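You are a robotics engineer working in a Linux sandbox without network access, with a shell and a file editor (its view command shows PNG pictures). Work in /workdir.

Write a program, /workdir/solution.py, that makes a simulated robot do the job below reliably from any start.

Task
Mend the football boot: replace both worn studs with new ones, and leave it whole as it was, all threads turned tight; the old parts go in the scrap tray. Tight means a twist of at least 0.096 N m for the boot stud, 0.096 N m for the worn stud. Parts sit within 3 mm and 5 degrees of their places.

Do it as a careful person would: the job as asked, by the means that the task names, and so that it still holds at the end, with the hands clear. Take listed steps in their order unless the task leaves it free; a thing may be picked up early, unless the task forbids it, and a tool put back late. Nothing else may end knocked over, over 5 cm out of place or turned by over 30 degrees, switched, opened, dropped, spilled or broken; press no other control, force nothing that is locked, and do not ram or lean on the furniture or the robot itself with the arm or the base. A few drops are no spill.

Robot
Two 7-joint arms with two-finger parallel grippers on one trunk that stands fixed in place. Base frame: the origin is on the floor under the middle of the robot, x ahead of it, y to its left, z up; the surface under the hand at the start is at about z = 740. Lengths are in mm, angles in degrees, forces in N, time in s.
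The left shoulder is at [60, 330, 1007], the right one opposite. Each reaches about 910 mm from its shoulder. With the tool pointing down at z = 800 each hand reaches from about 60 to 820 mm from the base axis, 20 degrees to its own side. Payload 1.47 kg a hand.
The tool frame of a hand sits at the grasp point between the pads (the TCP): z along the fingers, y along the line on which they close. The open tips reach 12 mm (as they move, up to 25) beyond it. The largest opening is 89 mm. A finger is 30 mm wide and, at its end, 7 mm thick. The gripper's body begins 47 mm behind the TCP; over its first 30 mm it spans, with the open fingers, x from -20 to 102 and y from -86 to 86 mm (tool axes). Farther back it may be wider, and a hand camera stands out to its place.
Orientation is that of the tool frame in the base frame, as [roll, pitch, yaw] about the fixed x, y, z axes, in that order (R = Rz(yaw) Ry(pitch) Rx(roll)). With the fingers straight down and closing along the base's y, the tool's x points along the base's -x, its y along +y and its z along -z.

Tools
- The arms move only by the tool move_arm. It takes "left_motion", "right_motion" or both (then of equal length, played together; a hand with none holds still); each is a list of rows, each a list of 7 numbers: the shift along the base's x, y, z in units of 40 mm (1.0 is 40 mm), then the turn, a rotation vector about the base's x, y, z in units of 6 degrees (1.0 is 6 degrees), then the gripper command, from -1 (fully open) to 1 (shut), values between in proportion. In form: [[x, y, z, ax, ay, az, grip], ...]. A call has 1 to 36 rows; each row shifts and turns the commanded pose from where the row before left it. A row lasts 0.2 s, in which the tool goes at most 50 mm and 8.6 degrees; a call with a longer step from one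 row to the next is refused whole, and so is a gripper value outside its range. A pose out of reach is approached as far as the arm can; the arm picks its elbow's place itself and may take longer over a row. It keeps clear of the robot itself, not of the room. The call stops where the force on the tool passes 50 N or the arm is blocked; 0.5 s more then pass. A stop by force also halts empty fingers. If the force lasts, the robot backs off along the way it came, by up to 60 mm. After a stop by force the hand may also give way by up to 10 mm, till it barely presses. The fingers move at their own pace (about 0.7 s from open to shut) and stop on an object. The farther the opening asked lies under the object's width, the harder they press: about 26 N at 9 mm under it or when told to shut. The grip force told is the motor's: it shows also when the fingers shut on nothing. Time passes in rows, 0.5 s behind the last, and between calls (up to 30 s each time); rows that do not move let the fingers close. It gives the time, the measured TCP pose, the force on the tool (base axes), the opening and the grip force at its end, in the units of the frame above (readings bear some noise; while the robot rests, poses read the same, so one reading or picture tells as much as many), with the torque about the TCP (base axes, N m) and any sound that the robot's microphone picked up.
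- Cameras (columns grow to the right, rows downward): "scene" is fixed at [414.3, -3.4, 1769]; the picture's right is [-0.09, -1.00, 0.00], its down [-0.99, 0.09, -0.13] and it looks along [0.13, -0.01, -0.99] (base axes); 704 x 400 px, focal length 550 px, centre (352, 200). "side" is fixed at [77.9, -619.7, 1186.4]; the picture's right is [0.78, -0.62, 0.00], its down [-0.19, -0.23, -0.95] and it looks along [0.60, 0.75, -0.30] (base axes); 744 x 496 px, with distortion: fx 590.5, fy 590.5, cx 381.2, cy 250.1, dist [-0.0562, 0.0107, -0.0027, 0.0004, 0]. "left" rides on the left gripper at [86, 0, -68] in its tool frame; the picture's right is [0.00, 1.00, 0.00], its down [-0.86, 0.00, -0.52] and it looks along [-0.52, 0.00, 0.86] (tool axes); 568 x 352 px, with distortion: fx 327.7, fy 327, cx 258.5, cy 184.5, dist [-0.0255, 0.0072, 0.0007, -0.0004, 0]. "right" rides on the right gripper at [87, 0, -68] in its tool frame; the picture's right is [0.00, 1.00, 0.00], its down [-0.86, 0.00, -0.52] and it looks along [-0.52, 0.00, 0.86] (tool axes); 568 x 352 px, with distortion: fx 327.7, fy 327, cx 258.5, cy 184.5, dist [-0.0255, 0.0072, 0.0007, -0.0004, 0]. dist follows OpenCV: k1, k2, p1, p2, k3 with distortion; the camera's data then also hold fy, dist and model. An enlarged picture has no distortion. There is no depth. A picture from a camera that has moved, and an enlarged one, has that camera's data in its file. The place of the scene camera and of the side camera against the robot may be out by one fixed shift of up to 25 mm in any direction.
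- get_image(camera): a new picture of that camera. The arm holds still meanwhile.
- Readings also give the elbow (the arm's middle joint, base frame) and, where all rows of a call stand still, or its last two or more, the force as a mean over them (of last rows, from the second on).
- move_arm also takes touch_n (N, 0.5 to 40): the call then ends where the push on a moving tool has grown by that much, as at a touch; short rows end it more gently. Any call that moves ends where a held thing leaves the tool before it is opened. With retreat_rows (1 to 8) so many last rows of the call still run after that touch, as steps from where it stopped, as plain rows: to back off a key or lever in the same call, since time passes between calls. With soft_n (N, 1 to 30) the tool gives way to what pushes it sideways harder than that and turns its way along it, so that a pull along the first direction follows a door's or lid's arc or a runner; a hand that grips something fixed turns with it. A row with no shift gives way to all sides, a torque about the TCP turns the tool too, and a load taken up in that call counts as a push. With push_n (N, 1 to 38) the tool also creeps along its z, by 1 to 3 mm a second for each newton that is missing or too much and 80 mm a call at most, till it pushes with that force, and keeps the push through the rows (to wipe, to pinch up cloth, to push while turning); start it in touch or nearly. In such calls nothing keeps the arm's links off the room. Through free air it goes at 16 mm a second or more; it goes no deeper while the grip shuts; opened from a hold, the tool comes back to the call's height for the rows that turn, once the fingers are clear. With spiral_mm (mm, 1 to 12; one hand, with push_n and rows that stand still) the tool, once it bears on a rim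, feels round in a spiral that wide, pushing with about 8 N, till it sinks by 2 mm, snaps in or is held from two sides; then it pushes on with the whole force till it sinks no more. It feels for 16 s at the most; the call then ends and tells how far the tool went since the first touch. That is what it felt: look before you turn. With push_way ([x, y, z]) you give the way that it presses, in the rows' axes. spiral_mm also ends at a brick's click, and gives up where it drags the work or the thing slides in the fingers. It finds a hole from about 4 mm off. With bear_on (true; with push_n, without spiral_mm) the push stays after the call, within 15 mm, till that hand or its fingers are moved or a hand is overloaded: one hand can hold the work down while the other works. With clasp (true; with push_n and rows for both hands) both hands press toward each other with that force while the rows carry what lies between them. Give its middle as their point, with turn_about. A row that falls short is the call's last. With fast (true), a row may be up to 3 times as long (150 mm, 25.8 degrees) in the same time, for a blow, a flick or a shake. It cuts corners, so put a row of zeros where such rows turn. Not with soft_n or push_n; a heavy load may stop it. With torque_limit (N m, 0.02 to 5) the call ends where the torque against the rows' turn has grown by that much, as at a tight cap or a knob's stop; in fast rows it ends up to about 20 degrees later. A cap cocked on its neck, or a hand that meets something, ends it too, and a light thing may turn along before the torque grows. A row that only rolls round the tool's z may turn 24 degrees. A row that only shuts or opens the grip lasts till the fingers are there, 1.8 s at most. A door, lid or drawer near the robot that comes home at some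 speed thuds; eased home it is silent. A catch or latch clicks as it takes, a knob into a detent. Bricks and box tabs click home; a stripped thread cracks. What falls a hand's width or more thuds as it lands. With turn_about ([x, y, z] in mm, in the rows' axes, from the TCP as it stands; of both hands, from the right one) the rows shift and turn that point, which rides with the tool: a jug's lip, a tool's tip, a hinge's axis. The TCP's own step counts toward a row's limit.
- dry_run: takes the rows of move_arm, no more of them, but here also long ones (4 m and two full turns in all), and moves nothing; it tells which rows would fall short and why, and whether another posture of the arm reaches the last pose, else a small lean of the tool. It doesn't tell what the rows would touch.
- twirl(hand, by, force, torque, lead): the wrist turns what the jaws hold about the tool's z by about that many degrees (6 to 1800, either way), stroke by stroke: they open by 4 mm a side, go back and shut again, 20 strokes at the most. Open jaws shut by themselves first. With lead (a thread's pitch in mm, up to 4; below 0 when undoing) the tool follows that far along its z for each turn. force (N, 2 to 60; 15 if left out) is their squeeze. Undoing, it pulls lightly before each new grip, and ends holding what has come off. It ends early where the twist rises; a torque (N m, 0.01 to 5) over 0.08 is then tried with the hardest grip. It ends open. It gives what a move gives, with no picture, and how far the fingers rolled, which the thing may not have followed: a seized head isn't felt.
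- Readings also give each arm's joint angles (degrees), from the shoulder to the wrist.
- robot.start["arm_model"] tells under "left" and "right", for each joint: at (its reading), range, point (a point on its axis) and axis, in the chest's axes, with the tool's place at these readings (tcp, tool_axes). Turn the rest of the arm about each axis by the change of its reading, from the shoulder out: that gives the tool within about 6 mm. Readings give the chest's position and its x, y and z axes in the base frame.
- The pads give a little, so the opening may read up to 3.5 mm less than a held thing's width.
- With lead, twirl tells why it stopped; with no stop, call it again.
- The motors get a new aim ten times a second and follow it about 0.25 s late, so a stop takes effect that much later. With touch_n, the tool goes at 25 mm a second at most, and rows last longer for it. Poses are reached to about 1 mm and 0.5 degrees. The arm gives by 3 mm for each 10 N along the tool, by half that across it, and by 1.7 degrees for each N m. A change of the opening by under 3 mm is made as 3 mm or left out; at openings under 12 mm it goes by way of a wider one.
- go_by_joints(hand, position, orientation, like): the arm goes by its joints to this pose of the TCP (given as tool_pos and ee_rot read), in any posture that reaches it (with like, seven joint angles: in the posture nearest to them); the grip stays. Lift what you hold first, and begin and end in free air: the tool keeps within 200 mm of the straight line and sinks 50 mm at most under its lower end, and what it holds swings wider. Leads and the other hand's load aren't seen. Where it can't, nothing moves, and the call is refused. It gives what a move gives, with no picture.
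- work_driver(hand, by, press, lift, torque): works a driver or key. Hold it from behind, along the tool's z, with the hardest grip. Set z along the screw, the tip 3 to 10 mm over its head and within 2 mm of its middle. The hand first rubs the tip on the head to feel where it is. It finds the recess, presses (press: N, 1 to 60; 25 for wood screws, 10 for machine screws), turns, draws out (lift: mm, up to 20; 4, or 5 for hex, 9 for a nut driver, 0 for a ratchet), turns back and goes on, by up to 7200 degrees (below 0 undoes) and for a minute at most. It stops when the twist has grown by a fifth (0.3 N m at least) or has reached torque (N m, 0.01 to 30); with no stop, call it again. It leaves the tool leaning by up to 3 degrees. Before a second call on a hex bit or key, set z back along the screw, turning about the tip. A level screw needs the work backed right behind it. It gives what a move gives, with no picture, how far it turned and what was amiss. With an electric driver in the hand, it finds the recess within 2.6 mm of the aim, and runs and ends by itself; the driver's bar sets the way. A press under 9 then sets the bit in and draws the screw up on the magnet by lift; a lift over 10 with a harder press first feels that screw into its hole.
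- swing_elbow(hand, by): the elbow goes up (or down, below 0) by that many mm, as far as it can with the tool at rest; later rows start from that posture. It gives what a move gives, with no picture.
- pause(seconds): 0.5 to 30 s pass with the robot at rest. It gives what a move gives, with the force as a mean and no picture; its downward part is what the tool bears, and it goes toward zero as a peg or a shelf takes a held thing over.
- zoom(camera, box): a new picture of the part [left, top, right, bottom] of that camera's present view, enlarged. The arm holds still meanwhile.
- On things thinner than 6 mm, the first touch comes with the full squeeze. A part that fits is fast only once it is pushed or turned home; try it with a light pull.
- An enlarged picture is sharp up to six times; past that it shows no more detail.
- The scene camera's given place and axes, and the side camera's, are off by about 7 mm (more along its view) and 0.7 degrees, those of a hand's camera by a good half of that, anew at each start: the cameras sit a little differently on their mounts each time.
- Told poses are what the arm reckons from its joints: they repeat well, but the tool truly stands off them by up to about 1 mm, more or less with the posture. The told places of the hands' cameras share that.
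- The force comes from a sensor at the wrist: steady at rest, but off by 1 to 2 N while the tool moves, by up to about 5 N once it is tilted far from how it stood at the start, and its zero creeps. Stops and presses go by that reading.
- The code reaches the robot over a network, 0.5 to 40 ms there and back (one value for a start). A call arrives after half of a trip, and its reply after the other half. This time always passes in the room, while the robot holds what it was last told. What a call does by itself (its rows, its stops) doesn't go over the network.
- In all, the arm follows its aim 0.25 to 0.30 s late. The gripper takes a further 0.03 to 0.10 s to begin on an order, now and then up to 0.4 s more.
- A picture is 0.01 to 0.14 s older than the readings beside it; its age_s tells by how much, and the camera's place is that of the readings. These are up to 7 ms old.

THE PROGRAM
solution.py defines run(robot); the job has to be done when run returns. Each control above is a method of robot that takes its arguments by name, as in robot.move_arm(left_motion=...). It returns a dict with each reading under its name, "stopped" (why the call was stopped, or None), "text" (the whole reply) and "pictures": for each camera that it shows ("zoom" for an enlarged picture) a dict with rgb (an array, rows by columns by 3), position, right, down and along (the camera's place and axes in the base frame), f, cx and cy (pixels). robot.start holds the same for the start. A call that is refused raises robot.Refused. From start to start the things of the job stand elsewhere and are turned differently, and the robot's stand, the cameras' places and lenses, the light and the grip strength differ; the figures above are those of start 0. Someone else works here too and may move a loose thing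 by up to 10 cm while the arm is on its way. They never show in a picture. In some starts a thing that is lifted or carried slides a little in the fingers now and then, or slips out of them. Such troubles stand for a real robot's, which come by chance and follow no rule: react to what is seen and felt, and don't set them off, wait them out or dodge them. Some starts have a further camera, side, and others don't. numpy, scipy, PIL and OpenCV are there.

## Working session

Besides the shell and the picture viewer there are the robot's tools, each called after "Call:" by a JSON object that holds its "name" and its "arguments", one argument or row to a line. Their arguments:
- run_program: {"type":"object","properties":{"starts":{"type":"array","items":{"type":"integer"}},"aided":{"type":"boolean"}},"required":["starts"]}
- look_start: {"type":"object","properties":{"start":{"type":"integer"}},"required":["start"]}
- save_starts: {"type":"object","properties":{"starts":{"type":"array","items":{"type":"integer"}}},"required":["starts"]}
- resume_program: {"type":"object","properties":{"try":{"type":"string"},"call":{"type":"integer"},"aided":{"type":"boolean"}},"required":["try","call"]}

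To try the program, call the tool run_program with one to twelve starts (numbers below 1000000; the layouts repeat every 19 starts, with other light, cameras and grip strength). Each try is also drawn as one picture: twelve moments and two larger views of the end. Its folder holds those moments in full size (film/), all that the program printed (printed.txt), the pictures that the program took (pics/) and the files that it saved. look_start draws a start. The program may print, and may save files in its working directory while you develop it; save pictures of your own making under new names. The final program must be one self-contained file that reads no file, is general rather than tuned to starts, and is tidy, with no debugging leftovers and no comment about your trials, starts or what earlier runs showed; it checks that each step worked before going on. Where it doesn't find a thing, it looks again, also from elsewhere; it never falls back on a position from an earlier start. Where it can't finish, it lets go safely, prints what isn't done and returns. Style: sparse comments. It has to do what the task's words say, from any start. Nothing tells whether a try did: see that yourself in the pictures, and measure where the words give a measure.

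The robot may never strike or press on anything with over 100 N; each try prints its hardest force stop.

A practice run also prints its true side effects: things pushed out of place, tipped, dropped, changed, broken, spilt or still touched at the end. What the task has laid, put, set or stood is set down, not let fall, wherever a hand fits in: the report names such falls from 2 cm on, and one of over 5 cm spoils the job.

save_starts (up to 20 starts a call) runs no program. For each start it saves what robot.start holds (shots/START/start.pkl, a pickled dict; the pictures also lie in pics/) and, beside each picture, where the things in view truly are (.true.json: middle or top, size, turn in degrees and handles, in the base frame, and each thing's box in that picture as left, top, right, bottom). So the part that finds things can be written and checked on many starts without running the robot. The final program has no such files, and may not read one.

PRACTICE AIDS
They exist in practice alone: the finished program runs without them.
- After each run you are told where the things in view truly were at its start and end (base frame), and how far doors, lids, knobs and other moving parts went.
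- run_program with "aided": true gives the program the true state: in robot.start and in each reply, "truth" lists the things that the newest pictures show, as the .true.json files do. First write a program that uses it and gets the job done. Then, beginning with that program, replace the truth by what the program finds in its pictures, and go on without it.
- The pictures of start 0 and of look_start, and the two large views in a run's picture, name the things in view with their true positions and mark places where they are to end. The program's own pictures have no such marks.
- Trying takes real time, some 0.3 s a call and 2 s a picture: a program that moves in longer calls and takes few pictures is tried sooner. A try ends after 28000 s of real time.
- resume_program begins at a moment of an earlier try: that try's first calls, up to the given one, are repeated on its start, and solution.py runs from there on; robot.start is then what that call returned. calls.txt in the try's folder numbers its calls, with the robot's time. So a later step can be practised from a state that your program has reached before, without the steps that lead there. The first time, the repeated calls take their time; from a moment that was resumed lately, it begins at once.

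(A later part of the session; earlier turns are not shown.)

View /workdir/runs/023_start63/film.png

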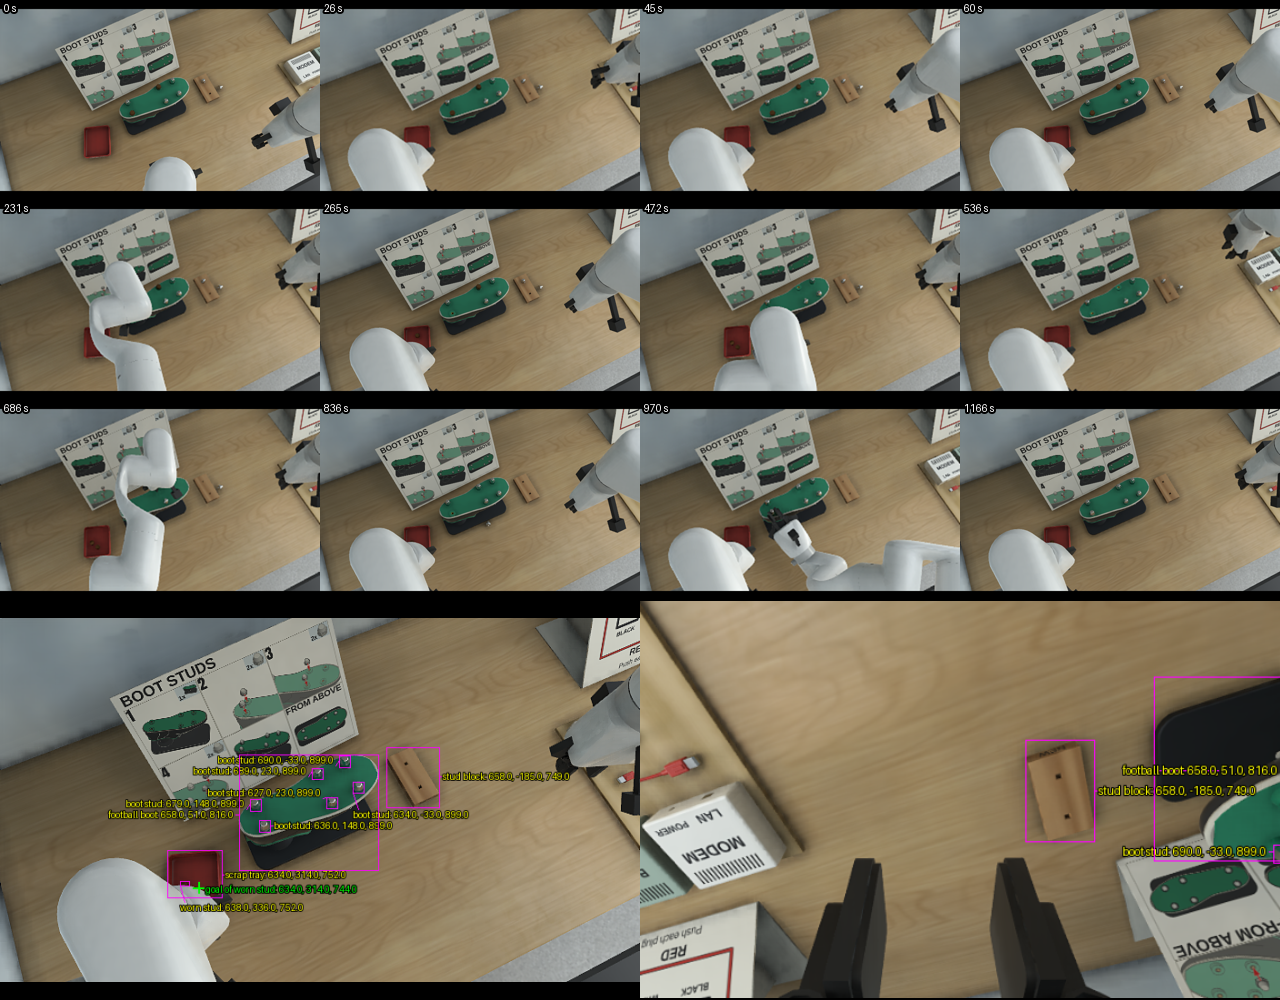

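```bash
cd /workdir && cat lg.sh && ls runs/023_start58 | head -20 && cat src/dev.py
```

```text
#!/bin/sh
# lg.sh run from to [width]  : log lines between call numbers
awk -v a=$2 -v b=$3 '{n=substr($1,2)+0; if(n>=a&&n<=b) print}' runs/$1/log.txt | sed 's/  */ /g; s/stopped in row \([0-9]*\) ([a-z ]*)/STOP\1/; s/the force on the tool changed by as much as was asked.*/touch/; s/\.0\([],]\)/\1/g; s/, /,/g' | cut -c1-${4:-210}
calls.txt
film
film.png
log.txt
o001_tray.jpg
o001_tray.pkl
o002_block.jpg
o002_block.pkl
o003_tray.jpg
o003_tray.pkl
o004_block.jpg
o004_block.pkl
o005_tray.jpg
o005_tray.pkl
o006_block.jpg
o006_block.pkl
o007_worn.jpg
o007_worn.pkl
o008_socket.jpg
o008_socket.pkl


# ======== DEV LOGGING (not in final) ========
import pickle as _pk, time as _time, functools as _ft
_LOG=open('log.txt','w',buffering=1); _N=[0]; _CALLS=[0]; _T=[0.0]; _JOB=[None]; _TRUTH=[None]
def _log(*a): print('[%d t%.0f]'%(_CALLS[0],_T[0]),*a,file=_LOG)
def _fp(P): return 'None' if P is None else '(%.1f %.1f %.1f|tilt %.1f hd %.0f x %.0f)'%(*P.p,angle_between(P.axis,UP),heading(P.axis),heading(P.R[:,0]))
class _Proxy:
    def __init__(s,r): s._r=r; s.start=r.start; s.Refused=r.Refused
    def __getattr__(s,n):
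        f=getattr(s._r,n)
        def g(**k):
            _CALLS[0]+=1
            try: r=f(**k)
            except s.Refused as e: _log('REFUSED',n,k,e); raise
            if r.get('truth'): _TRUTH[0]=r['truth']
            if 't' in r and n!='get_image':
                _T[0]=r['t']; h=k.get('hand') or ('left' if 'left_motion' in k else 'right')
                hand=[x for x in _JOB[0].hands if x.side==h][0]
                extra=[l for l in r['text'].split('\n') if not l.startswith(('t:','left_','right_','chest ','left joints','right joints','stopped','stops so'))]
                o={a:b for a,b in k.items() if a not in('hand','left_motion','right_motion','position','orientation','like','push_way')}
                dq=np.round(np.array(r[h+'_joint angles'])-k['like']).astype(int).tolist() if 'like' in k else ''
                _log('   ',n[:5],h[0],r[h+'_tool_pos'],'e',np.round(r[h+'_tool_pos']-hand.aim.p,1).tolist(),'g',r[h+'_finger_gap'],'F',r[h+'_contact_force'],'q',np.round(r[h+'_joint angles']).astype(int).tolist(),dq,o or '',r['stopped'] or '',' / '.join(extra))
            return r
        return g
_CLS={c.__name__:c for c in (Pose,Stud,Scene,Hand,Arm,Job)}
def _plain(x):
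    if type(x).__name__ in _CLS: return {'_c':type(x).__name__,**{k:_plain(v) for k,v in vars(x).items() if k not in('robot','_last','left','right','views')}}
    if isinstance(x,Shape): return {'_s':x is NEW_STUD}
    if isinstance(x,dict): return {k:(np.zeros((*v.shape[:2],0)) if k=='rgb' else _plain(v)) for k,v in x.items()}
    if isinstance(x,(list,tuple)): return type(x)(map(_plain,x))
    return x
def _thaw(x):
    if isinstance(x,dict):
        if '_s' in x: return NEW_STUD if x['_s'] else WORN_STUD
        d={k:_thaw(v) for k,v in x.items() if k!='_c'}
        if '_c' not in x: return d
        o=object.__new__(_CLS[x['_c']]); vars(o).update(d)
        if x['_c']=='Stud': o.views=[]
        return o
    if isinstance(x,(list,tuple)): return type(x)(map(_thaw,x))
    return x
def _resume(robot,state,calls=0):
    job=_JOB[0]=_thaw(state); job.left,job.right=job.hands; job.robot=_Proxy(robot); _CALLS[0]=calls
    for h in job.hands:
        h.robot=_Proxy(robot); h.lens['rgb']=np.zeros((*h.lens['rgb'].shape[:2],3),np.uint8)
        if 'left_tool_pos' in robot.start: h.note(robot.start); h.aim=h.pose
    return job
def _true(p,r=14):
    t=_TRUTH[0] or []; t=t['things'] if isinstance(t,dict) else t
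    return ['%s/%s'%(np.round(np.array(x['centre'])-p,1).tolist(),x.get('tilt')) for x in t if 'centre' in x and 'stud' in x['name'] and distance(x['centre'],p)<r] or ''
def _trace(cls,names):
    for n in names:
        def mk(f,n=n):
            @_ft.wraps(f)
            def g(self,*a,**k):
                if n in('insert','next_step','tighten'): _pk.dump(_plain(self),open('s%d.pkl'%_CALLS[0],'wb'))
                _log('>',n,*[x.side if isinstance(x,Hand) else _fp(x.pose) if isinstance(x,Stud) else x for x in a if isinstance(x,(Hand,Stud,int,np.integer))])
                try: return f(self,*a,**k)
                except Setback as e: _log('! SETBACK in',n,e); raise
            return g
        setattr(cls,n,mk(getattr(cls,n)))
_trace(Job,'calibrate find_loose confirm pick_loose set_down put_on_table scrap insert unscrew tighten move_over fetch_new fetch_worn next_step'.split())
def _save(view,shape,pose,tag,match):
    im=view.rgb.copy(); pts,_=shape.visible(pose.inverse@view.camera.p)
    for u in view.project(pose@pts): cv2.circle(im,tuple((u*16).astype(int).tolist()),14,(255,0,255),-1,cv2.LINE_AA,4)
    _N[0]+=1; name='o%03d_%s'%(_N[0],tag); cv2.putText(im,'%.2f'%match,(5,340),0,.7,(255,255,0),2); cv2.imwrite(name+'.jpg',im[...,::-1]); return name
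_search=search
def search(view,shape,near,stances,*a):
    fits=_search(view,shape,near,stances,*a); pose,m=fits[0]
    if len(stances)==1 and shape is not SOCKET: return fits
    tag='new' if shape is NEW_STUD else 'worn' if shape is WORN_STUD else 'block' if shape is BLOCK else 'tray' if shape is TRAY else 'socket'
    name=_save(view,shape,pose,tag,m); _log('  search',name,_fp(pose),'m %.2f'%m,'near',np.round(near,1).tolist(),_true(pose@(UP*6.5)) if 'new'==tag else '')
    _pk.dump((cv2.imencode('.png',view.rgb)[1],view.camera.p,view.camera.R,view.f,view.centre,view.wood,near,stances,a,pose.p,pose.R),open(name+'.pkl','wb'))
    return fits
_idf=Job.identify
def _idf2(self,hand,shape,places,known=None):
    s=_idf(self,hand,shape,places,known); _log('  IDENT',hand.side[0],'known' if known else 'first',s and _fp(s.pose),s and 'views %s'%[round(s.fit_in(v,6)[1],2) for v in s.views]); return s
Job.identify=_idf2
_snap=Hand.snap
def _snap2(self,*a): self._last=_snap(self,*a); return self._last
Hand.snap=_snap2
_lag=Hand.look_at_grip
def _lag2(self):
    before=self.held.pose; r=_lag(self); v=self._last
    m=refine([v],self.held.shape,self.held.pose,(.01,)*3,(.01,)*3)[1]; name=_save(v,self.held.shape,self.held.pose,'grip',m)
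    _log('  grip',name,_fp(before),'->',_fp(self.held.pose),'m %.2f'%m,_true(self.pose@self.held.pose@(UP*6.5)))
    _pk.dump((cv2.imencode('.png',v.rgb)[1],v.camera.p,v.camera.R,v.f,v.centre,v.wood,before.p,before.R,self.gap,self.held.shape is WORN_STUD),open(name+'.pkl','wb')); return r
Hand.look_at_grip=_lag2
_fm=fit_mount
def fit_mount(view):
    m,q=_fm(view); _log('  mount',m.p.round(1),'q %.2f'%q); return m,q
_lm=Job.locate_mouth
def _lm2(self,hand,tool,near):
    p=_lm(self,hand,tool,near); _log('  MOUTH',p.round(1),'near',near.round(1)); self._mouth=p; return p
Job.locate_mouth=_lm2
_tt=Job.thread_takes
def _tt2(self,hand,tool):
    r=_tt(self,hand,tool); _log('  PECK',r,'tip-mouth',(hand.pose@hand.held.pose@(UP*-SHANK)-self._mouth).round(1)); return r
Job.thread_takes=_tt2
_lt=Job.look_in_tray
def _lt2(self,hand):
    _lt(self,hand); s=self.scene; _log('= TRAY',_fp(s.tray),[(s.tray.inverse@x.middle).round(0).tolist() for x in s.scrap])
Job.look_in_tray=_lt2
_sv=Job.survey
def _sv2(self):
    _sv(self); s=self.scene; _log('= survey',*['%s %s'%(n,p and '%.0f %.0f %.0f'%(*p.p[:2],heading(p.R[:,0]))) for n,p in (('boot',s.boot),('tray',s.tray),('block',s.block),('card',s.card))])
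Job.survey=_sv2
_pg=plan_grasp
def plan_grasp(hand,scene,stud,socket=None):
    t=_time.time(); g=_pg(hand,scene,stud,socket)
    _log('  plan',hand.side,None if g is None else '%s gap %.0f cost %.1f fits %s grip %s'%(_fp(g.tool),g.gap,g.cost,g.fits,_fp(g.tool.inverse@stud.pose)),'%.1fs'%(_time.time()-t)); return g
_init=Job.__init__
def _init2(self,robot): _JOB[0]=self; _init(self,robot)
Job.__init__=_init2
_run=run
def run(robot):
    t=_time.time()
    try: _run(_Proxy(robot))
    finally: _log('real %.0f cpu %.0f'%(_time.time()-t,_time.process_time()))
```

```bash
cd /workdir && for s in 58 62 63; do echo "== $s"; grep -E '\] (>|!|  IDENT|  PECK|= TRAY)' runs/023_start$s/log.txt | cut -c1-170 | sed 's/  */ /g' | tail -n +14; done
```

```text
== 58
[96 t292] > confirm (623.2 199.6 748.9|tilt 1.4 hd -173 x 30)
[98 t298] IDENT l known (624.7 201.5 749.0|tilt 1.5 hd -110 x 30) views [0.75, 0.74]
[98 t298] > pick_loose left (624.7 201.5 749.0|tilt 1.5 hd -110 x 30)
[102 t305] IDENT l known None None
[102 t305] ! SETBACK in pick_loose the stud is no longer where it was
[102 t305] ! SETBACK in fetch_worn the stud is no longer where it was
[102 t305] ! SETBACK in next_step the stud is no longer where it was
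[116 t322] > next_step
[116 t322] > fetch_worn
[116 t322] > find_loose 1
[119 t324] IDENT l first (623.1 199.3 748.9|tilt 1.2 hd 171 x 30) views [0.77]
[119 t324] > confirm (623.1 199.3 748.9|tilt 1.2 hd 171 x 30)
[122 t331] IDENT l known (624.8 201.9 749.0|tilt 1.8 hd -107 x 30) views [0.77, 0.74]
[122 t331] > pick_loose left (624.8 201.9 749.0|tilt 1.8 hd -107 x 30)
[126 t339] IDENT l known (624.0 200.9 749.0|tilt 0.3 hd 117 x 30) views [0.77, 0.74, 0.78]
[133 t348] > scrap left
[138 t356] = TRAY (649.7 200.6 0.0|tilt 0.0 hd -33 x -1) []
[138 t356] > set_down left
[152 t380] IDENT l first (624.0 199.9 749.2|tilt 0.8 hd 97 x 30) views [0.79]
[152 t380] = TRAY (649.5 200.7 0.0|tilt 0.0 hd -19 x -1) [[-25.0, -1.0, 753.0]]
[165 t398] > next_step
[165 t398] > unscrew 3
[181 t595] > scrap right
[181 t595] > put_on_table right
[181 t595] > set_down right
[207 t631] > next_step
[207 t631] > fetch_worn
[207 t631] > find_loose 1
[211 t635] IDENT l first (447.8 -59.7 745.0|tilt 0.8 hd 134 x 39) views [0.76]
[211 t635] > confirm (447.8 -59.7 745.0|tilt 0.8 hd 134 x 39)
[214 t639] IDENT r known (452.3 -59.4 745.1|tilt 1.3 hd 178 x 39) views [0.76, 0.8]
[214 t639] > pick_loose left (452.3 -59.4 745.1|tilt 1.3 hd 178 x 39)
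[219 t647] IDENT l known (449.1 -59.1 744.7|tilt 0.4 hd 169 x 39) views [0.76, 0.8, 0.82]
[226 t655] > scrap left
[232 t663] IDENT l first (624.0 200.1 749.2|tilt 0.8 hd 109 x 30) views [0.8]
[232 t663] = TRAY (649.3 200.8 0.0|tilt 0.0 hd -14 x -1) [[-25.0, -1.0, 753.0]]
[232 t663] > set_down left
[245 t688] IDENT l first (623.8 200.2 749.2|tilt 0.9 hd 93 x 30) views [0.79]
[246 t688] IDENT l first (670.8 200.0 749.1|tilt 0.6 hd 105 x 38) views [0.8]
[246 t688] = TRAY (649.3 201.0 0.0|tilt 0.0 hd -150 x -1) [[-26.0, -1.0, 753.0], [21.0, -1.0, 753.0]]
[259 t710] > next_step
[259 t710] > fetch_new
[259 t710] > find_loose 2
[264 t716] IDENT r first None None
[265 t716] IDENT r first (590.3 -293.5 748.5|tilt 90.8 hd 151 x -48) views [0.72]
[266 t716] IDENT r first None None
[267 t716] IDENT r first None None
[268 t716] IDENT r first None None
[269 t716] IDENT r first None None
[269 t716] > confirm (590.3 -293.5 748.5|tilt 90.8 hd 151 x -48)
[272 t730] IDENT r known (588.6 -289.4 748.8|tilt 90.8 hd 151 x 1) views [0.72, 0.71]
[276 t740] IDENT l first (865.4 -89.0 748.6|tilt 90.0 hd 113 x -157) views [0.47]
[276 t740] > confirm (865.4 -89.0 748.6|tilt 90.0 hd 113 x -157)
[280 t753] IDENT r known (872.7 -55.4 745.5|tilt 35.7 hd -100 x -91) views [0.17, 0.47]
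[280 t753] > pick_loose right (588.6 -289.4 748.8|tilt 90.8 hd 151 x 1)
[284 t780] IDENT r known (586.8 -292.1 748.7|tilt 91.5 hd 151 x -22) views [0.72, 0.71, 0.82]
[291 t789] > insert right 0
[307 t814] PECK True tip-mouth [-0.4 -0.3 1.6]
[327 t843] > next_step
[327 t843] > move_over 0 3
[338 t887] > insert right 3
[351 t901] PECK True tip-mouth [-0.4 0.3 0.7]
[367 t919] > next_step
[367 t919] > tighten 3
[395 t1080] > next_step
[395 t1080] > fetch_new
[395 t1080] > find_loose 1
[399 t1084] IDENT r first (719.0 -242.1 745.1|tilt 36.3 hd -172 x -165) views [0.54]
[399 t1084] > confirm (719.0 -242.1 745.1|tilt 36.3 hd -172 x -165)
[401 t1093] IDENT r known (709.0 -246.7 750.4|tilt 105.9 hd 43 x -138) views [0.45, 0.71]
[401 t1093] > pick_loose right (709.0 -246.7 750.4|tilt 105.9 hd 43 x -138)
[405 t1106] IDENT r known (707.0 -250.4 750.4|tilt 105.2 hd 43 x -135) views [0.45, 0.71, 0.79]
[412 t1115] > insert right 0
[427 t1139] PECK True tip-mouth [ 0.8 -0.3 0.4]
[445 t1164] > next_step
[445 t1164] > tighten 0
[463 t1321] IDENT l first (671.1 199.5 749.2|tilt 0.7 hd 123 x 39) views [0.81]
[464 t1321] IDENT l first None None
[464 t1321] = TRAY (649.6 200.6 0.0|tilt 0.0 hd -122 x -1) [[21.0, -1.0, 753.0]]
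[475 t1343] > next_step
[475 t1343] > fetch_worn
[475 t1343] > find_loose 1
[479 t1347] IDENT l first (624.5 198.9 749.0|tilt 1.7 hd 177 x 30) views [0.74]
[479 t1347] > confirm (624.5 198.9 749.0|tilt 1.7 hd 177 x 30)
[481 t1352] IDENT l known (625.7 200.1 749.1|tilt 1.4 hd -111 x 29) views [0.74, 0.75]
[481 t1352] > pick_loose left (625.7 200.1 749.1|tilt 1.4 hd -111 x 29)
[485 t1361] IDENT l known (624.8 199.9 749.1|tilt 0.7 hd 157 x 30) views [0.74, 0.75, 0.78]
[492 t1369] > scrap left
[498 t1378] IDENT l first (671.1 199.5 749.0|tilt 0.9 hd 105 x 39) views [0.82]
[498 t1378] = TRAY (649.6 200.7 0.0|tilt 0.0 hd -166 x -1) [[22.0, -1.0, 753.0]]
[498 t1378] > set_down left
[511 t1403] IDENT l first (671.3 199.4 749.2|tilt 1.0 hd 144 x 39) views [0.8]
[512 t1403] IDENT l first (623.4 200.5 749.3|tilt 0.7 hd 109 x 30) views [0.82]
[512 t1403] = TRAY (649.7 200.5 0.0|tilt 0.0 hd -86 x -1) [[22.0, -1.0, 753.0], [-26.0, -0.0, 753.0]]
[516 t1403] IDENT l first (623.4 200.6 749.3|tilt 1.0 hd 104 x 30) views [0.81]
[517 t1403] IDENT l first (671.3 199.4 749.1|tilt 1.2 hd 128 x 39) views [0.8]
[517 t1403] = TRAY (649.7 200.4 0.0|tilt 0.0 hd -96 x -1) [[-26.0, -0.0, 753.0], [22.0, -1.0, 753.0]]
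== 62
[110 t483] > set_down right
[136 t517] > next_step
[136 t517] > fetch_worn
[136 t517] > find_loose 1
[140 t521] IDENT l first (448.8 -59.9 744.9|tilt 0.6 hd 97 x 40) views [0.78]
[140 t521] > confirm (448.8 -59.9 744.9|tilt 0.6 hd 97 x 40)
[143 t525] IDENT r known (449.8 -59.6 745.0|tilt 0.7 hd -177 x 41) views [0.78, 0.78]
[143 t525] > pick_loose left (449.8 -59.6 745.0|tilt 0.7 hd -177 x 41)
[148 t534] IDENT l known (448.5 -60.2 744.5|tilt 0.8 hd -176 x 41) views [0.78, 0.78, 0.81]
[155 t544] > scrap left
[162 t552] IDENT l first (666.6 216.9 749.1|tilt 1.5 hd 113 x 49) views [0.81]
[162 t552] = TRAY (689.2 227.1 0.0|tilt 0.0 hd 148 x 22) [[-25.0, -1.0, 753.0]]
[162 t552] > set_down left
[175 t577] IDENT l first (710.2 233.8 749.0|tilt 1.4 hd 129 x 0) views [0.82]
[176 t577] IDENT l first (666.7 216.7 749.1|tilt 1.5 hd 57 x 49) views [0.82]
[176 t577] = TRAY (689.7 227.0 0.0|tilt 0.0 hd 139 x 22) [[22.0, -1.0, 753.0], [-25.0, -1.0, 753.0]]
[191 t602] > next_step
[191 t602] > fetch_new
[191 t602] > find_loose 2
[196 t607] IDENT r first (598.8 -192.4 750.5|tilt 105.9 hd -91 x 89) views [0.62]
[197 t607] IDENT r first None None
[198 t607] IDENT r first None None
[199 t607] IDENT r first (636.8 -132.5 891.4|tilt 2.2 hd -144 x 1) views [0.83]
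[199 t607] > confirm (598.8 -192.4 750.5|tilt 105.9 hd -91 x 89)
[201 t620] IDENT r known (596.8 -191.7 750.9|tilt 105.5 hd -90 x 90) views [0.62, 0.68]
[201 t620] > confirm (636.8 -132.5 891.4|tilt 2.2 hd -144 x 1)
[203 t624] IDENT r known (633.7 -131.0 891.8|tilt 1.1 hd -76 x 1) views [0.83, 0.84]
[208 t634] IDENT l first None None
[209 t634] IDENT l first None None
[210 t634] IDENT l first (628.8 -79.5 891.2|tilt 1.5 hd 150 x -0) views [0.81]
[210 t634] > confirm (628.8 -79.5 891.2|tilt 1.5 hd 150 x -0)
[214 t647] IDENT r known (628.5 -75.5 891.7|tilt 2.4 hd -156 x -1) views [0.82, 0.82]
[217 t651] IDENT r first (736.0 -297.1 750.4|tilt 106.0 hd 8 x -173) views [0.74]
[217 t651] > confirm (736.0 -297.1 750.4|tilt 106.0 hd 8 x -173)
[219 t654] IDENT r known (735.8 -297.5 750.6|tilt 105.9 hd 7 x -173) views [0.74, 0.74]
[219 t654] > pick_loose right (735.8 -297.5 750.6|tilt 105.9 hd 7 x -173)
[223 t664] IDENT r known (735.9 -298.2 750.7|tilt 108.4 hd 7 x -173) views [0.74, 0.73, 0.77]
[230 t673] > insert right 3
[230 t673] > put_on_table right
[230 t673] > set_down right
[255 t712] > next_step
[255 t712] > fetch_new
[255 t712] > find_loose 2
[259 t717] IDENT r first (452.4 -62.4 750.6|tilt 105.1 hd -73 x 105) views [0.64]
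[260 t717] IDENT r first (598.2 -192.8 750.4|tilt 105.8 hd -91 x 91) views [0.62]
[260 t717] > confirm (452.4 -62.4 750.6|tilt 105.1 hd -73 x 105)
[263 t726] IDENT r known (449.6 -60.7 750.4|tilt 108.0 hd -73 x 107) views [0.64, 0.67]
[263 t726] > confirm (598.2 -192.8 750.4|tilt 105.8 hd -91 x 91)
[265 t729] IDENT r known (596.5 -191.8 750.8|tilt 105.2 hd -90 x 92) views [0.62, 0.69]
[265 t729] > pick_loose right (449.6 -60.7 750.4|tilt 108.0 hd -73 x 107)
[269 t741] IDENT r known (450.5 -61.4 750.6|tilt 105.4 hd -73 x 107) views [0.64, 0.67, 0.72]
[276 t750] > insert right 0
[291 t772] PECK True tip-mouth [-0.4 -0.1 0.5]
[309 t798] > next_step
[309 t798] > move_over 0 3
[321 t844] > insert right 3
[333 t856] PECK True tip-mouth [1. 0.2 0.2]
[350 t875] > next_step
[350 t875] > tighten 3
[376 t1035] > next_step
[376 t1035] > fetch_new
[376 t1035] > find_loose 1
[380 t1040] IDENT r first (598.5 -192.5 750.4|tilt 105.9 hd -91 x 89) views [0.63]
[380 t1040] > confirm (598.5 -192.5 750.4|tilt 105.9 hd -91 x 89)
[383 t1049] IDENT r known (597.0 -191.1 750.8|tilt 105.5 hd -90 x 90) views [0.63, 0.68]
[383 t1049] > pick_loose right (597.0 -191.1 750.8|tilt 105.5 hd -90 x 90)
[388 t1057] IDENT r known (596.8 -191.7 750.6|tilt 105.7 hd -90 x 91) views [0.63, 0.68, 0.82]
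[391 t1062] IDENT r known (596.9 -192.0 750.5|tilt 105.9 hd -90 x 90) views [0.68, 0.82, 0.83]
[394 t1066] IDENT r known (596.5 -191.4 750.3|tilt 105.8 hd -90 x 91) views [0.82, 0.83, 0.82]
[401 t1075] > insert right 0
[401 t1075] > put_on_table right
[401 t1075] > set_down right
[428 t1113] > next_step
[428 t1113] > fetch_new
[428 t1113] > find_loose 1
[434 t1120] IDENT r first (452.1 -61.7 750.4|tilt 105.3 hd -90 x 90) views [0.73]
[434 t1120] > confirm (452.1 -61.7 750.4|tilt 105.3 hd -90 x 90)
[437 t1128] IDENT r known (448.8 -60.5 750.5|tilt 105.5 hd -90 x 89) views [0.72, 0.68]
[437 t1128] > pick_loose right (448.8 -60.5 750.5|tilt 105.5 hd -90 x 89)
[441 t1135] IDENT r known (449.9 -60.7 750.5|tilt 105.2 hd -89 x 92) views [0.72, 0.68, 0.7]
[448 t1144] > insert right 0
[463 t1166] PECK True tip-mouth [ 0.6 -0.3 1.1]
[481 t1191] > next_step
[481 t1191] > tighten 0
[498 t1345] IDENT l first (667.7 216.4 749.0|tilt 1.5 hd 90 x 50) views [0.82]
[499 t1345] IDENT l first (711.2 233.7 749.1|tilt 1.5 hd 134 x 0) views [0.82]
[499 t1345] = TRAY (690.3 226.9 0.0|tilt 0.0 hd 125 x 22) [[-25.0, -1.0, 753.0], [22.0, -1.0, 753.0]]
== 63
[113 t443] = TRAY (634.0 313.2 0.0|tilt 0.0 hd 98 x 161) [[-23.0, 0.0, 753.0]]
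[113 t443] > set_down left
[126 t461] IDENT l first (614.4 319.7 749.1|tilt 1.3 hd 113 x 21) views [0.79]
[127 t461] IDENT l first (639.5 339.3 752.7|tilt 90.0 hd -87 x 178) views [0.68]
[127 t461] = TRAY (635.7 312.9 0.0|tilt 0.0 hd 70 x 161) [[22.0, 0.0, 753.0], [3.0, -22.0, 753.0]]
[140 t484] > next_step
[140 t484] > fetch_new
[140 t484] > find_loose 2
[146 t492] IDENT r first (684.5 -187.2 762.8|tilt 3.1 hd 172 x 0) views [0.67]
[147 t492] IDENT r first (638.2 -239.2 750.3|tilt 104.6 hd -91 x 89) views [0.6]
[147 t492] > confirm (684.5 -187.2 762.8|tilt 3.1 hd 172 x 0)
[150 t502] IDENT r known (689.0 -183.9 758.3|tilt 1.0 hd -108 x 1) views [0.66, 0.74]
[150 t502] > confirm (638.2 -239.2 750.3|tilt 104.6 hd -91 x 89)
[152 t505] IDENT r known (639.5 -236.0 750.6|tilt 105.3 hd -91 x 88) views [0.61, 0.7]
[152 t505] > pick_loose right (689.0 -183.9 758.3|tilt 1.0 hd -108 x 1)
[156 t538] IDENT r known (687.8 -184.2 758.4|tilt 2.1 hd -99 x 1) views [0.66, 0.74, 0.79]
[163 t574] > insert right 3
[177 t593] PECK True tip-mouth [ 0. -0.6 0.4]
[193 t612] > next_step
[193 t612] > tighten 3
[220 t781] > next_step
[220 t781] > fetch_new
[220 t781] > find_loose 1
[226 t788] IDENT r first (638.0 -239.4 750.3|tilt 104.8 hd -91 x 88) views [0.61]
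[226 t788] > confirm (638.0 -239.4 750.3|tilt 104.8 hd -91 x 88)
[229 t796] IDENT r known (639.8 -236.5 750.7|tilt 105.3 hd -91 x 86) views [0.61, 0.7]
[229 t796] > pick_loose right (639.8 -236.5 750.7|tilt 105.3 hd -91 x 86)
[233 t804] IDENT r known (637.7 -236.4 750.3|tilt 104.3 hd -91 x 88) views [0.61, 0.7, 0.78]
[240 t814] > insert right 0
[245 t821] ! SETBACK in insert a stud slipped from the right hand
[245 t821] ! SETBACK in fetch_new a stud slipped from the right hand
[245 t821] ! SETBACK in next_step a stud slipped from the right hand
[261 t842] > next_step
[261 t842] > fetch_new
[261 t842] > find_loose 1
[265 t846] IDENT r first (577.6 27.8 750.2|tilt 105.8 hd -22 x 161) views [0.66]
[265 t846] > confirm (577.6 27.8 750.2|tilt 105.8 hd -22 x 161)
[268 t856] IDENT l known (579.1 30.8 750.1|tilt 105.1 hd -20 x 160) views [0.66, 0.72]
[268 t856] > pick_loose right (579.1 30.8 750.1|tilt 105.1 hd -20 x 160)
[274 t876] IDENT r known (577.1 31.2 750.1|tilt 105.2 hd -20 x 161) views [0.66, 0.72, 0.71]
[281 t885] > insert right 0
[281 t885] > put_on_table right
[281 t885] > set_down right
[306 t923] > next_step
[306 t923] > fetch_new
[306 t923] > find_loose 1
[311 t929] IDENT r first (451.4 -62.4 750.5|tilt 104.7 hd -81 x 101) views [0.69]
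[311 t929] > confirm (451.4 -62.4 750.5|tilt 104.7 hd -81 x 101)
[313 t936] IDENT r known (451.3 -57.5 750.6|tilt 106.6 hd -81 x 100) views [0.67, 0.72]
[313 t936] > pick_loose right (451.3 -57.5 750.6|tilt 106.6 hd -81 x 100)
[317 t943] IDENT r known (450.7 -59.7 749.7|tilt 102.8 hd -81 x 98) views [0.69, 0.72, 0.71]
[324 t952] > insert right 0
[339 t975] PECK True tip-mouth [ 0.1 -0.8 0.4]
[359 t1003] > next_step
[359 t1003] > tighten 0
[377 t1156] IDENT l first (613.7 319.8 749.1|tilt 1.2 hd 97 x 21) views [0.8]
[378 t1156] IDENT l first (638.8 339.5 752.7|tilt 89.9 hd -87 x -55) views [0.68]
[378 t1156] = TRAY (635.0 313.2 0.0|tilt 0.0 hd 91 x 161) [[22.0, 0.0, 753.0], [3.0, -22.0, 753.0]]
```

```bash
cd /workdir && grep -E '= survey' runs/023_start58/log.txt | cut -c1-150; ./lg.sh 023_start58 84 102 200 | grep -v ' move_ \| go_by'; ./lg.sh 023_start58 260 280 200 | grep -v ' move_ \| go_by'; ./lg.sh 023_start58 460 465 200 | grep -v ' move_ \| go_by'; for s in runs/023_start*; do echo $s $(grep -c 'card None' $s/log.txt) $(grep -c '= survey' $s/log.txt); done
```

```text
[10 t8] = survey boot 660 -51 0 tray 652 199 -1 block 664 -298 168 card None
[29 t46] = survey boot 658 -50 -1 tray 648 201 -1 block 666 -297 168 card None
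[42 t59] = survey boot 658 -49 -1 tray 647 202 -1 block 666 -297 169 card None
[87 t280] = survey boot 658 -50 -2 tray 647 202 -1 block 665 -297 168 card None
[111 t314] = survey boot 658 -49 -2 tray 648 201 -1 block 665 -297 168 card None
[161 t392] = survey boot 658 -49 -2 tray 649 201 -1 block 666 -298 168 card None
[202 t622] = survey boot 658 -50 -1 tray 648 201 -1 block 665 -297 168 card None
[254 t703] = survey boot 658 -49 -2 tray 649 201 -1 block 665 -297 168 card None
[321 t834] = survey boot 658 -48 -2 tray 649 201 -1 block 666 -297 168 card None
[363 t912] = survey boot 658 -49 -2 tray 648 202 -1 block 665 -297 168 card None
[391 t1073] = survey boot 658 -49 -2 tray 648 201 -1 block 664 -296 168 card None
[441 t1157] = survey boot 658 -50 -1 tray 649 201 -1 block 665 -298 168 card None
[473 t1336] = survey boot 658 -48 -2 tray 649 201 -1 block 665 -297 168 card None
[85 t280] search o019_tray (647.3 201.6 0.3|tilt 0.0 hd -149 x -1) m 0.93 near [655.7,202.7,752] 
[86 t280] search o020_block (665.0 -297.1 0.3|tilt 0.0 hd 152 x 168) m 0.69 near [662.9,-299.1,752] 
[87 t280] = survey boot 658 -50 -2 tray 647 202 -1 block 665 -297 168 card None
[91 t288] search o021_worn (689.1 -77.1 892.2|tilt 0.6 hd -12 x 0) m 0.72 near [688,-79.1,900.4] 
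[91 t288] search o022_socket (694.3 -80.6 892.1|tilt 0.0 hd 146 x 0) m 0.36 near [688,-79.1,892.4] 
[92 t288] search o023_new (628.8 47.0 892.3|tilt 2.4 hd -153 x 10) m 0.34 near [639.9,47.7,900.4] 
[92 t288] search o024_socket (636.5 47.6 893.2|tilt 0.0 hd 166 x 0) m 0.83 near [639.9,47.7,892.4] 
[92 t288] > next_step
[92 t288] > fetch_worn
[92 t288] > find_loose 1
[96 t292] search o025_worn (625.6 199.8 745.0|tilt 1.4 hd -174 x 30) m 0.75 near [630,200,749] 
[96 t292] search o026_worn (623.2 199.6 748.9|tilt 1.4 hd -173 x 30) m 0.75 near [627.4,199.7,753] 
[96 t292] IDENT l first (623.2 199.6 748.9|tilt 1.4 hd -173 x 30) views [0.75]
[96 t292] > confirm (623.2 199.6 748.9|tilt 1.4 hd -173 x 30)
[98 t298] search o027_worn (624.7 201.5 749.0|tilt 1.4 hd -105 x 30) m 0.74 near [623.1,199.5,753] 
[98 t298] IDENT l known (624.7 201.5 749.0|tilt 1.5 hd -110 x 30) views [0.75,0.74]
[98 t298] plan left (624.7 201.4 773.5|tilt 180.0 hd 0 x -0) gap 29 cost 0.7 fits False grip (0.0 -0.1 24.5|tilt 178.5 hd 110 x -30) 0.3s
[98 t298] plan right (613.8 201.5 773.5|tilt 162.0 hd -0 x 180) gap 29 cost 2.5 fits False grip (-2.8 0.1 26.7|tilt 162.5 hd -175 x 149) 1.6s
[98 t298] > pick_loose left (624.7 201.5 749.0|tilt 1.5 hd -110 x 30)
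[98 t298] plan left (624.7 201.4 773.5|tilt 180.0 hd 0 x -0) gap 29 cost 0.7 fits False grip (0.0 -0.1 24.5|tilt 178.5 hd 110 x -30) 0.3s
[102 t305] search o028_worn (623.5 201.0 749.0|tilt 0.9 hd -4 x 30) m 0.79 near [624.6,201.4,753] 
[102 t305] IDENT l known None None
[102 t305] ! SETBACK in pick_loose the stud is no longer where it was
[102 t305] ! SETBACK in fetch_worn the stud is no longer where it was
[102 t305] ! SETBACK in next_step the stud is no longer where it was
[264 t716] search o080_new (719.3 -238.0 745.3|tilt 39.6 hd -169 x -168) m 0.38 near [722,-242,749] 
[264 t716] IDENT r first None None
[265 t716] search o081_new (590.3 -293.5 748.5|tilt 90.8 hd 151 x -48) m 0.72 near [588,-292,749] 
[265 t716] IDENT r first (590.3 -293.5 748.5|tilt 90.8 hd 151 x -48) views [0.72]
[266 t716] search o082_new (391.1 -305.6 748.7|tilt 91.5 hd -180 x 3) m 0.05 near [378,-310,749] 
[266 t716] IDENT r first None None
[267 t716] search o083_new (642.6 -174.3 891.2|tilt 38.8 hd -170 x -172) m 0.29 near [648,-186.5,895] 
[267 t716] IDENT r first None None
[268 t716] search o084_new (385.9 -404.1 744.8|tilt 1.2 hd 45 x 30) m 0.03 near [380,-394,749] 
[268 t716] IDENT r first None None
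[269 t716] search o085_new (641.8 -174.4 891.9|tilt 39.2 hd -173 x -174) m 0.28 near [620.6,-174.8,895] 
[269 t716] IDENT r first None None
[269 t716] > confirm (590.3 -293.5 748.5|tilt 90.8 hd 151 x -48)
[272 t730] search o086_new (588.6 -289.4 748.8|tilt 90.8 hd 151 x 1) m 0.71 near [586.7,-291.8,749] 
[272 t730] IDENT r known (588.6 -289.4 748.8|tilt 90.8 hd 151 x 1) views [0.72,0.71]
[276 t740] search o087_new (865.4 -89.0 748.6|tilt 90.0 hd 113 x -157) m 0.47 near [872,-90,749] 
[276 t740] search o088_new (688.5 -2.1 891.1|tilt 38.5 hd -2 x 2) m 0.37 near [693.3,1.3,895] 
[276 t740] IDENT l first (865.4 -89.0 748.6|tilt 90.0 hd 113 x -157) views [0.47]
[276 t740] > confirm (865.4 -89.0 748.6|tilt 90.0 hd 113 x -157)
[280 t753] search o089_new (872.7 -55.4 745.5|tilt 35.7 hd -100 x -91) m 0.47 near [863.7,-85.6,749] 
[280 t753] IDENT r known (872.7 -55.4 745.5|tilt 35.7 hd -100 x -91) views [0.17,0.47]
[280 t753] plan left None 1.4s
[280 t753] plan right (577.2 -283.0 766.8|tilt 180.0 hd 0 x -29) gap 32 cost 11.6 fits False grip (13.0 0.0 17.9|tilt 89.2 hd 180 x -30) 2.5s
[280 t753] plan left None 1.4s
[280 t753] plan right (577.2 -283.0 766.8|tilt 180.0 hd 0 x 151) gap 32 cost 2.8 fits True grip (-13.0 0.0 17.9|tilt 89.2 hd -0 x 150) 1.4s
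[280 t753] plan left None 0.0s
[280 t753] plan right None 5.7s
[280 t753] plan left None 0.0s
[280 t753] plan right None 4.9s
[280 t753] > pick_loose right (588.6 -289.4 748.8|tilt 90.8 hd 151 x 1)
[280 t753] plan right (577.2 -283.0 766.8|tilt 180.0 hd 0 x 151) gap 32 cost 2.8 fits True grip (-13.0 0.0 17.9|tilt 89.2 hd -0 x 150) 1.4s
[461 t1321] search o136_tray (649.6 200.6 -0.4|tilt 0.0 hd -122 x -1) m 0.90 near [650.7,199.7,752] 
[463 t1321] search o137_worn (672.0 198.3 745.5|tilt 0.8 hd 115 x 39) m 0.79 near [674,196,749] 
[463 t1321] search o138_worn (671.1 199.5 749.2|tilt 0.7 hd 123 x 39) m 0.81 near [672.9,197.4,753] 
[463 t1321] IDENT l first (671.1 199.5 749.2|tilt 0.7 hd 123 x 39) views [0.81]
[464 t1321] search o139_worn (624.3 198.6 745.8|tilt 0.7 hd 107 x 30) m 0.80 near [626,198,749] 
[464 t1321] search o140_worn (623.9 199.7 749.2|tilt 0.9 hd 104 x 30) m 0.82 near [625.5,199.4,753] 
[464 t1321] IDENT l first None None
[464 t1321] = TRAY (649.6 200.6 0.0|tilt 0.0 hd -122 x -1) [[21,-1,753]]
runs/023_start52 0 8
runs/023_start53 0 9
runs/023_start54 0 9
runs/023_start55 0 9
runs/023_start58 13 13
runs/023_start59 0 9
runs/023_start60 0 9
runs/023_start61 0 9
runs/023_start62 0 12
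runs/023_start63 0 10
runs/023_start64 0 9
runs/023_start65 0 8
```

```bash
cd /workdir && ls runs/023_start58/pics | grep -i scene | head; cat mont.py; cd runs/023_start58; python ../../mont.py 3 0.75 o028_worn.jpg o140_worn.jpg o138_worn.jpg o087_new.jpg o089_new.jpg o080_new.jpg; ls ../../v | head -30; cat ../../t8.py; cat ../../tv.py
```

```text
000_scene.json
000_scene.png
011_scene.json
011_scene.png
034_scene.json
034_scene.png
049_scene.json
049_scene.png
101_scene.json
101_scene.png
import sys,glob
from PIL import Image,ImageDraw
def mont(files,cols=3,out='v/a.png',scale=1.0):
    ims=[Image.open(f).convert('RGB') for f in files]
    ims=[i.resize((int(i.width*scale),int(i.height*scale)),Image.LANCZOS) for i in ims]
    w=max(i.width for i in ims);h=max(i.height for i in ims)
    M=Image.new('RGB',(w*min(cols,len(ims)),h*((len(ims)+cols-1)//cols)))
    for k,i in enumerate(ims):
        ImageDraw.Draw(i).text((4,2),'/'.join(files[k].split('/')[-2:]),fill=(255,0,255))
        M.paste(i,(k%cols*w,k//cols*h))
    M.save(out)
if __name__=='__main__':
    mont(sys.argv[3:],int(sys.argv[1]),scale=float(sys.argv[2]))
a.png
b.png
scene0.png
scene1.png
scene2.png
side0.png
side1.png
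side2.png
import pickle,json,glob,time,sys,cProfile,pstats
exec(open('final.py').read())
class R: start=pickle.load(open('shots/0/start.pkl','rb'))
H=[Hand(R,h) for h in('left','right')]
def fp(P): return '(%.0f %.0f %.0f tilt %.0f hd %.0f x %.0f)'%(*P.p,angle_between(P.axis,UP),heading(P.axis),heading(P.R[:,0]))
P=lambda x,y,a:Pose(np.array([x,y,0.]),spin(a))
def scene(bx=608,by=1):
    sc=Scene(P(bx,by,0),P(640,245+by,10),P(610,-230+by,0),P(bx+140,by,0))
    sc.fitted={k:None if k in(0,3) else Stud(NEW_STUD,Pose(sc.socket(k),np.eye(3))) for k in range(6)}
    return sc
def stud(x,y,tilt,yaw,floor=740): return Stud(NEW_STUD,Pose(np.array([x,y,floor+{0:4.8,38:5.25,90:8.5,106:10.4,180:17.9}[tilt]]),spin(yaw)@turn([0,tilt,0])))
def show(h,sc,st,k):
    t=time.time(); g=plan_grasp(h,sc,st,sc.socket(k))
    print(fp(st.pose),h.side[0],k,g and '%s gap %.0f cost %.1f fits %s grip %s'%(fp(g.tool),g.gap,g.cost,g.fits,fp(g.tool.inverse@st.pose)),'%.1fs'%(time.time()-t))
if __name__=='__main__':
    sc=scene()
    pr=cProfile.Profile(); pr.enable()
    show(H[1],sc,stud(331,-243,90,30),0); show(H[0],sc,stud(700,-330,90,30),0); show(H[1],sc,stud(450,-60,38,30),3);show(H[1],sc,stud(450,-60,90,-90),3)
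    pr.disable(); pstats.Stats(pr).sort_stats('cumtime').print_stats(14)
    print(H[1].arm.limits, H[1].arm.solve(looking_down(331,-243,770,0)))
from ld import *
import time
exec(open('src/p1.py').read()); exec(open('src/p2.py').read())
def mkview(p,corr=None):
    cam=Pose(np.array(p['position'],float),Rotation.from_matrix(np.array([p['right'],p['down'],p['along']]).T).as_matrix())
    return View(p,cam if corr is None else cam@corr)
def draw(view,shape,pose,size=300,half=None,col=(255,0,255)):
    im=view.rgb.copy(); pts,runs=shape.visible(pose.inverse@view.camera.p)
    for u in view.project(pose@pts): cv2.circle(im,tuple((u*16).astype(int)),14,col,-1,cv2.LINE_AA,4)
    c=view.project(pose@(UP*6)).astype(int); h=half or int(view.scale_at(pose.p)*19)
    im=cv2.copyMakeBorder(im,600,600,600,600,0); c=np.clip(c,-300,800)+600
    return cv2.resize(im[c[1]-h:c[1]+h,c[0]-h:c[0]+h],(size,size),interpolation=cv2.INTER_AREA)
exec(open('src/p2b.py').read())
def toolpose(sh): return Pose(*pose(sh['read'],sh['h']))
def calib(D):
    C={}
    for sh in D['shots']:
        if sh['name']=='fingers':
            v=mkview(sh['pic']); told=toolpose(sh).inverse@v.camera; v.camera=told
            m,q=fit_mount(v); C[sh['h']]=(told.inverse@m,q,v,m,told)
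    return C
def tview(sh,C): return View(sh['pic'],toolpose(sh)@C[sh['h']][3])
exec(open('src/p3.py').read())
def wood(D,h): return np.median(log_colour([s for s in D['shots'] if s['name']=='fingers' and s['h']==h][0]['pic']['rgb'][:150]).reshape(-1,3),0)
def wview(D,sh,C): return View(sh['pic'],toolpose(sh)@C[sh['h']][3],wood(D,sh['h']))Traceback (most recent call last):
  File "/workdir/runs/023_start58/../../mont.py", line 13, in <module>
    mont(sys.argv[3:],int(sys.argv[1]),scale=float(sys.argv[2]))
    ~~~~^^^^^^^^^^^^^^^^^^^^^^^^^^^^^^^^^^^^^^^^^^^^^^^^^^^^^^^^
  File "/workdir/runs/023_start58/../../mont.py", line 11, in mont
    M.save(out)
    ~~~~~~^^^^^
    fp = builtins.open(filename, "w+b")
FileNotFoundError: [Errno 2] No such file or directory: 'v/a.png'
```

```bash
cd /workdir; R=runs/023_start58; python mont.py 3 0.7 $R/o028_worn.jpg $R/o140_worn.jpg $R/o138_worn.jpg $R/o087_new.jpg $R/o089_new.jpg $R/o080_new.jpg $R/pics/011_scene.png $R/pics/101_scene.png
```

```text
(no output)
```

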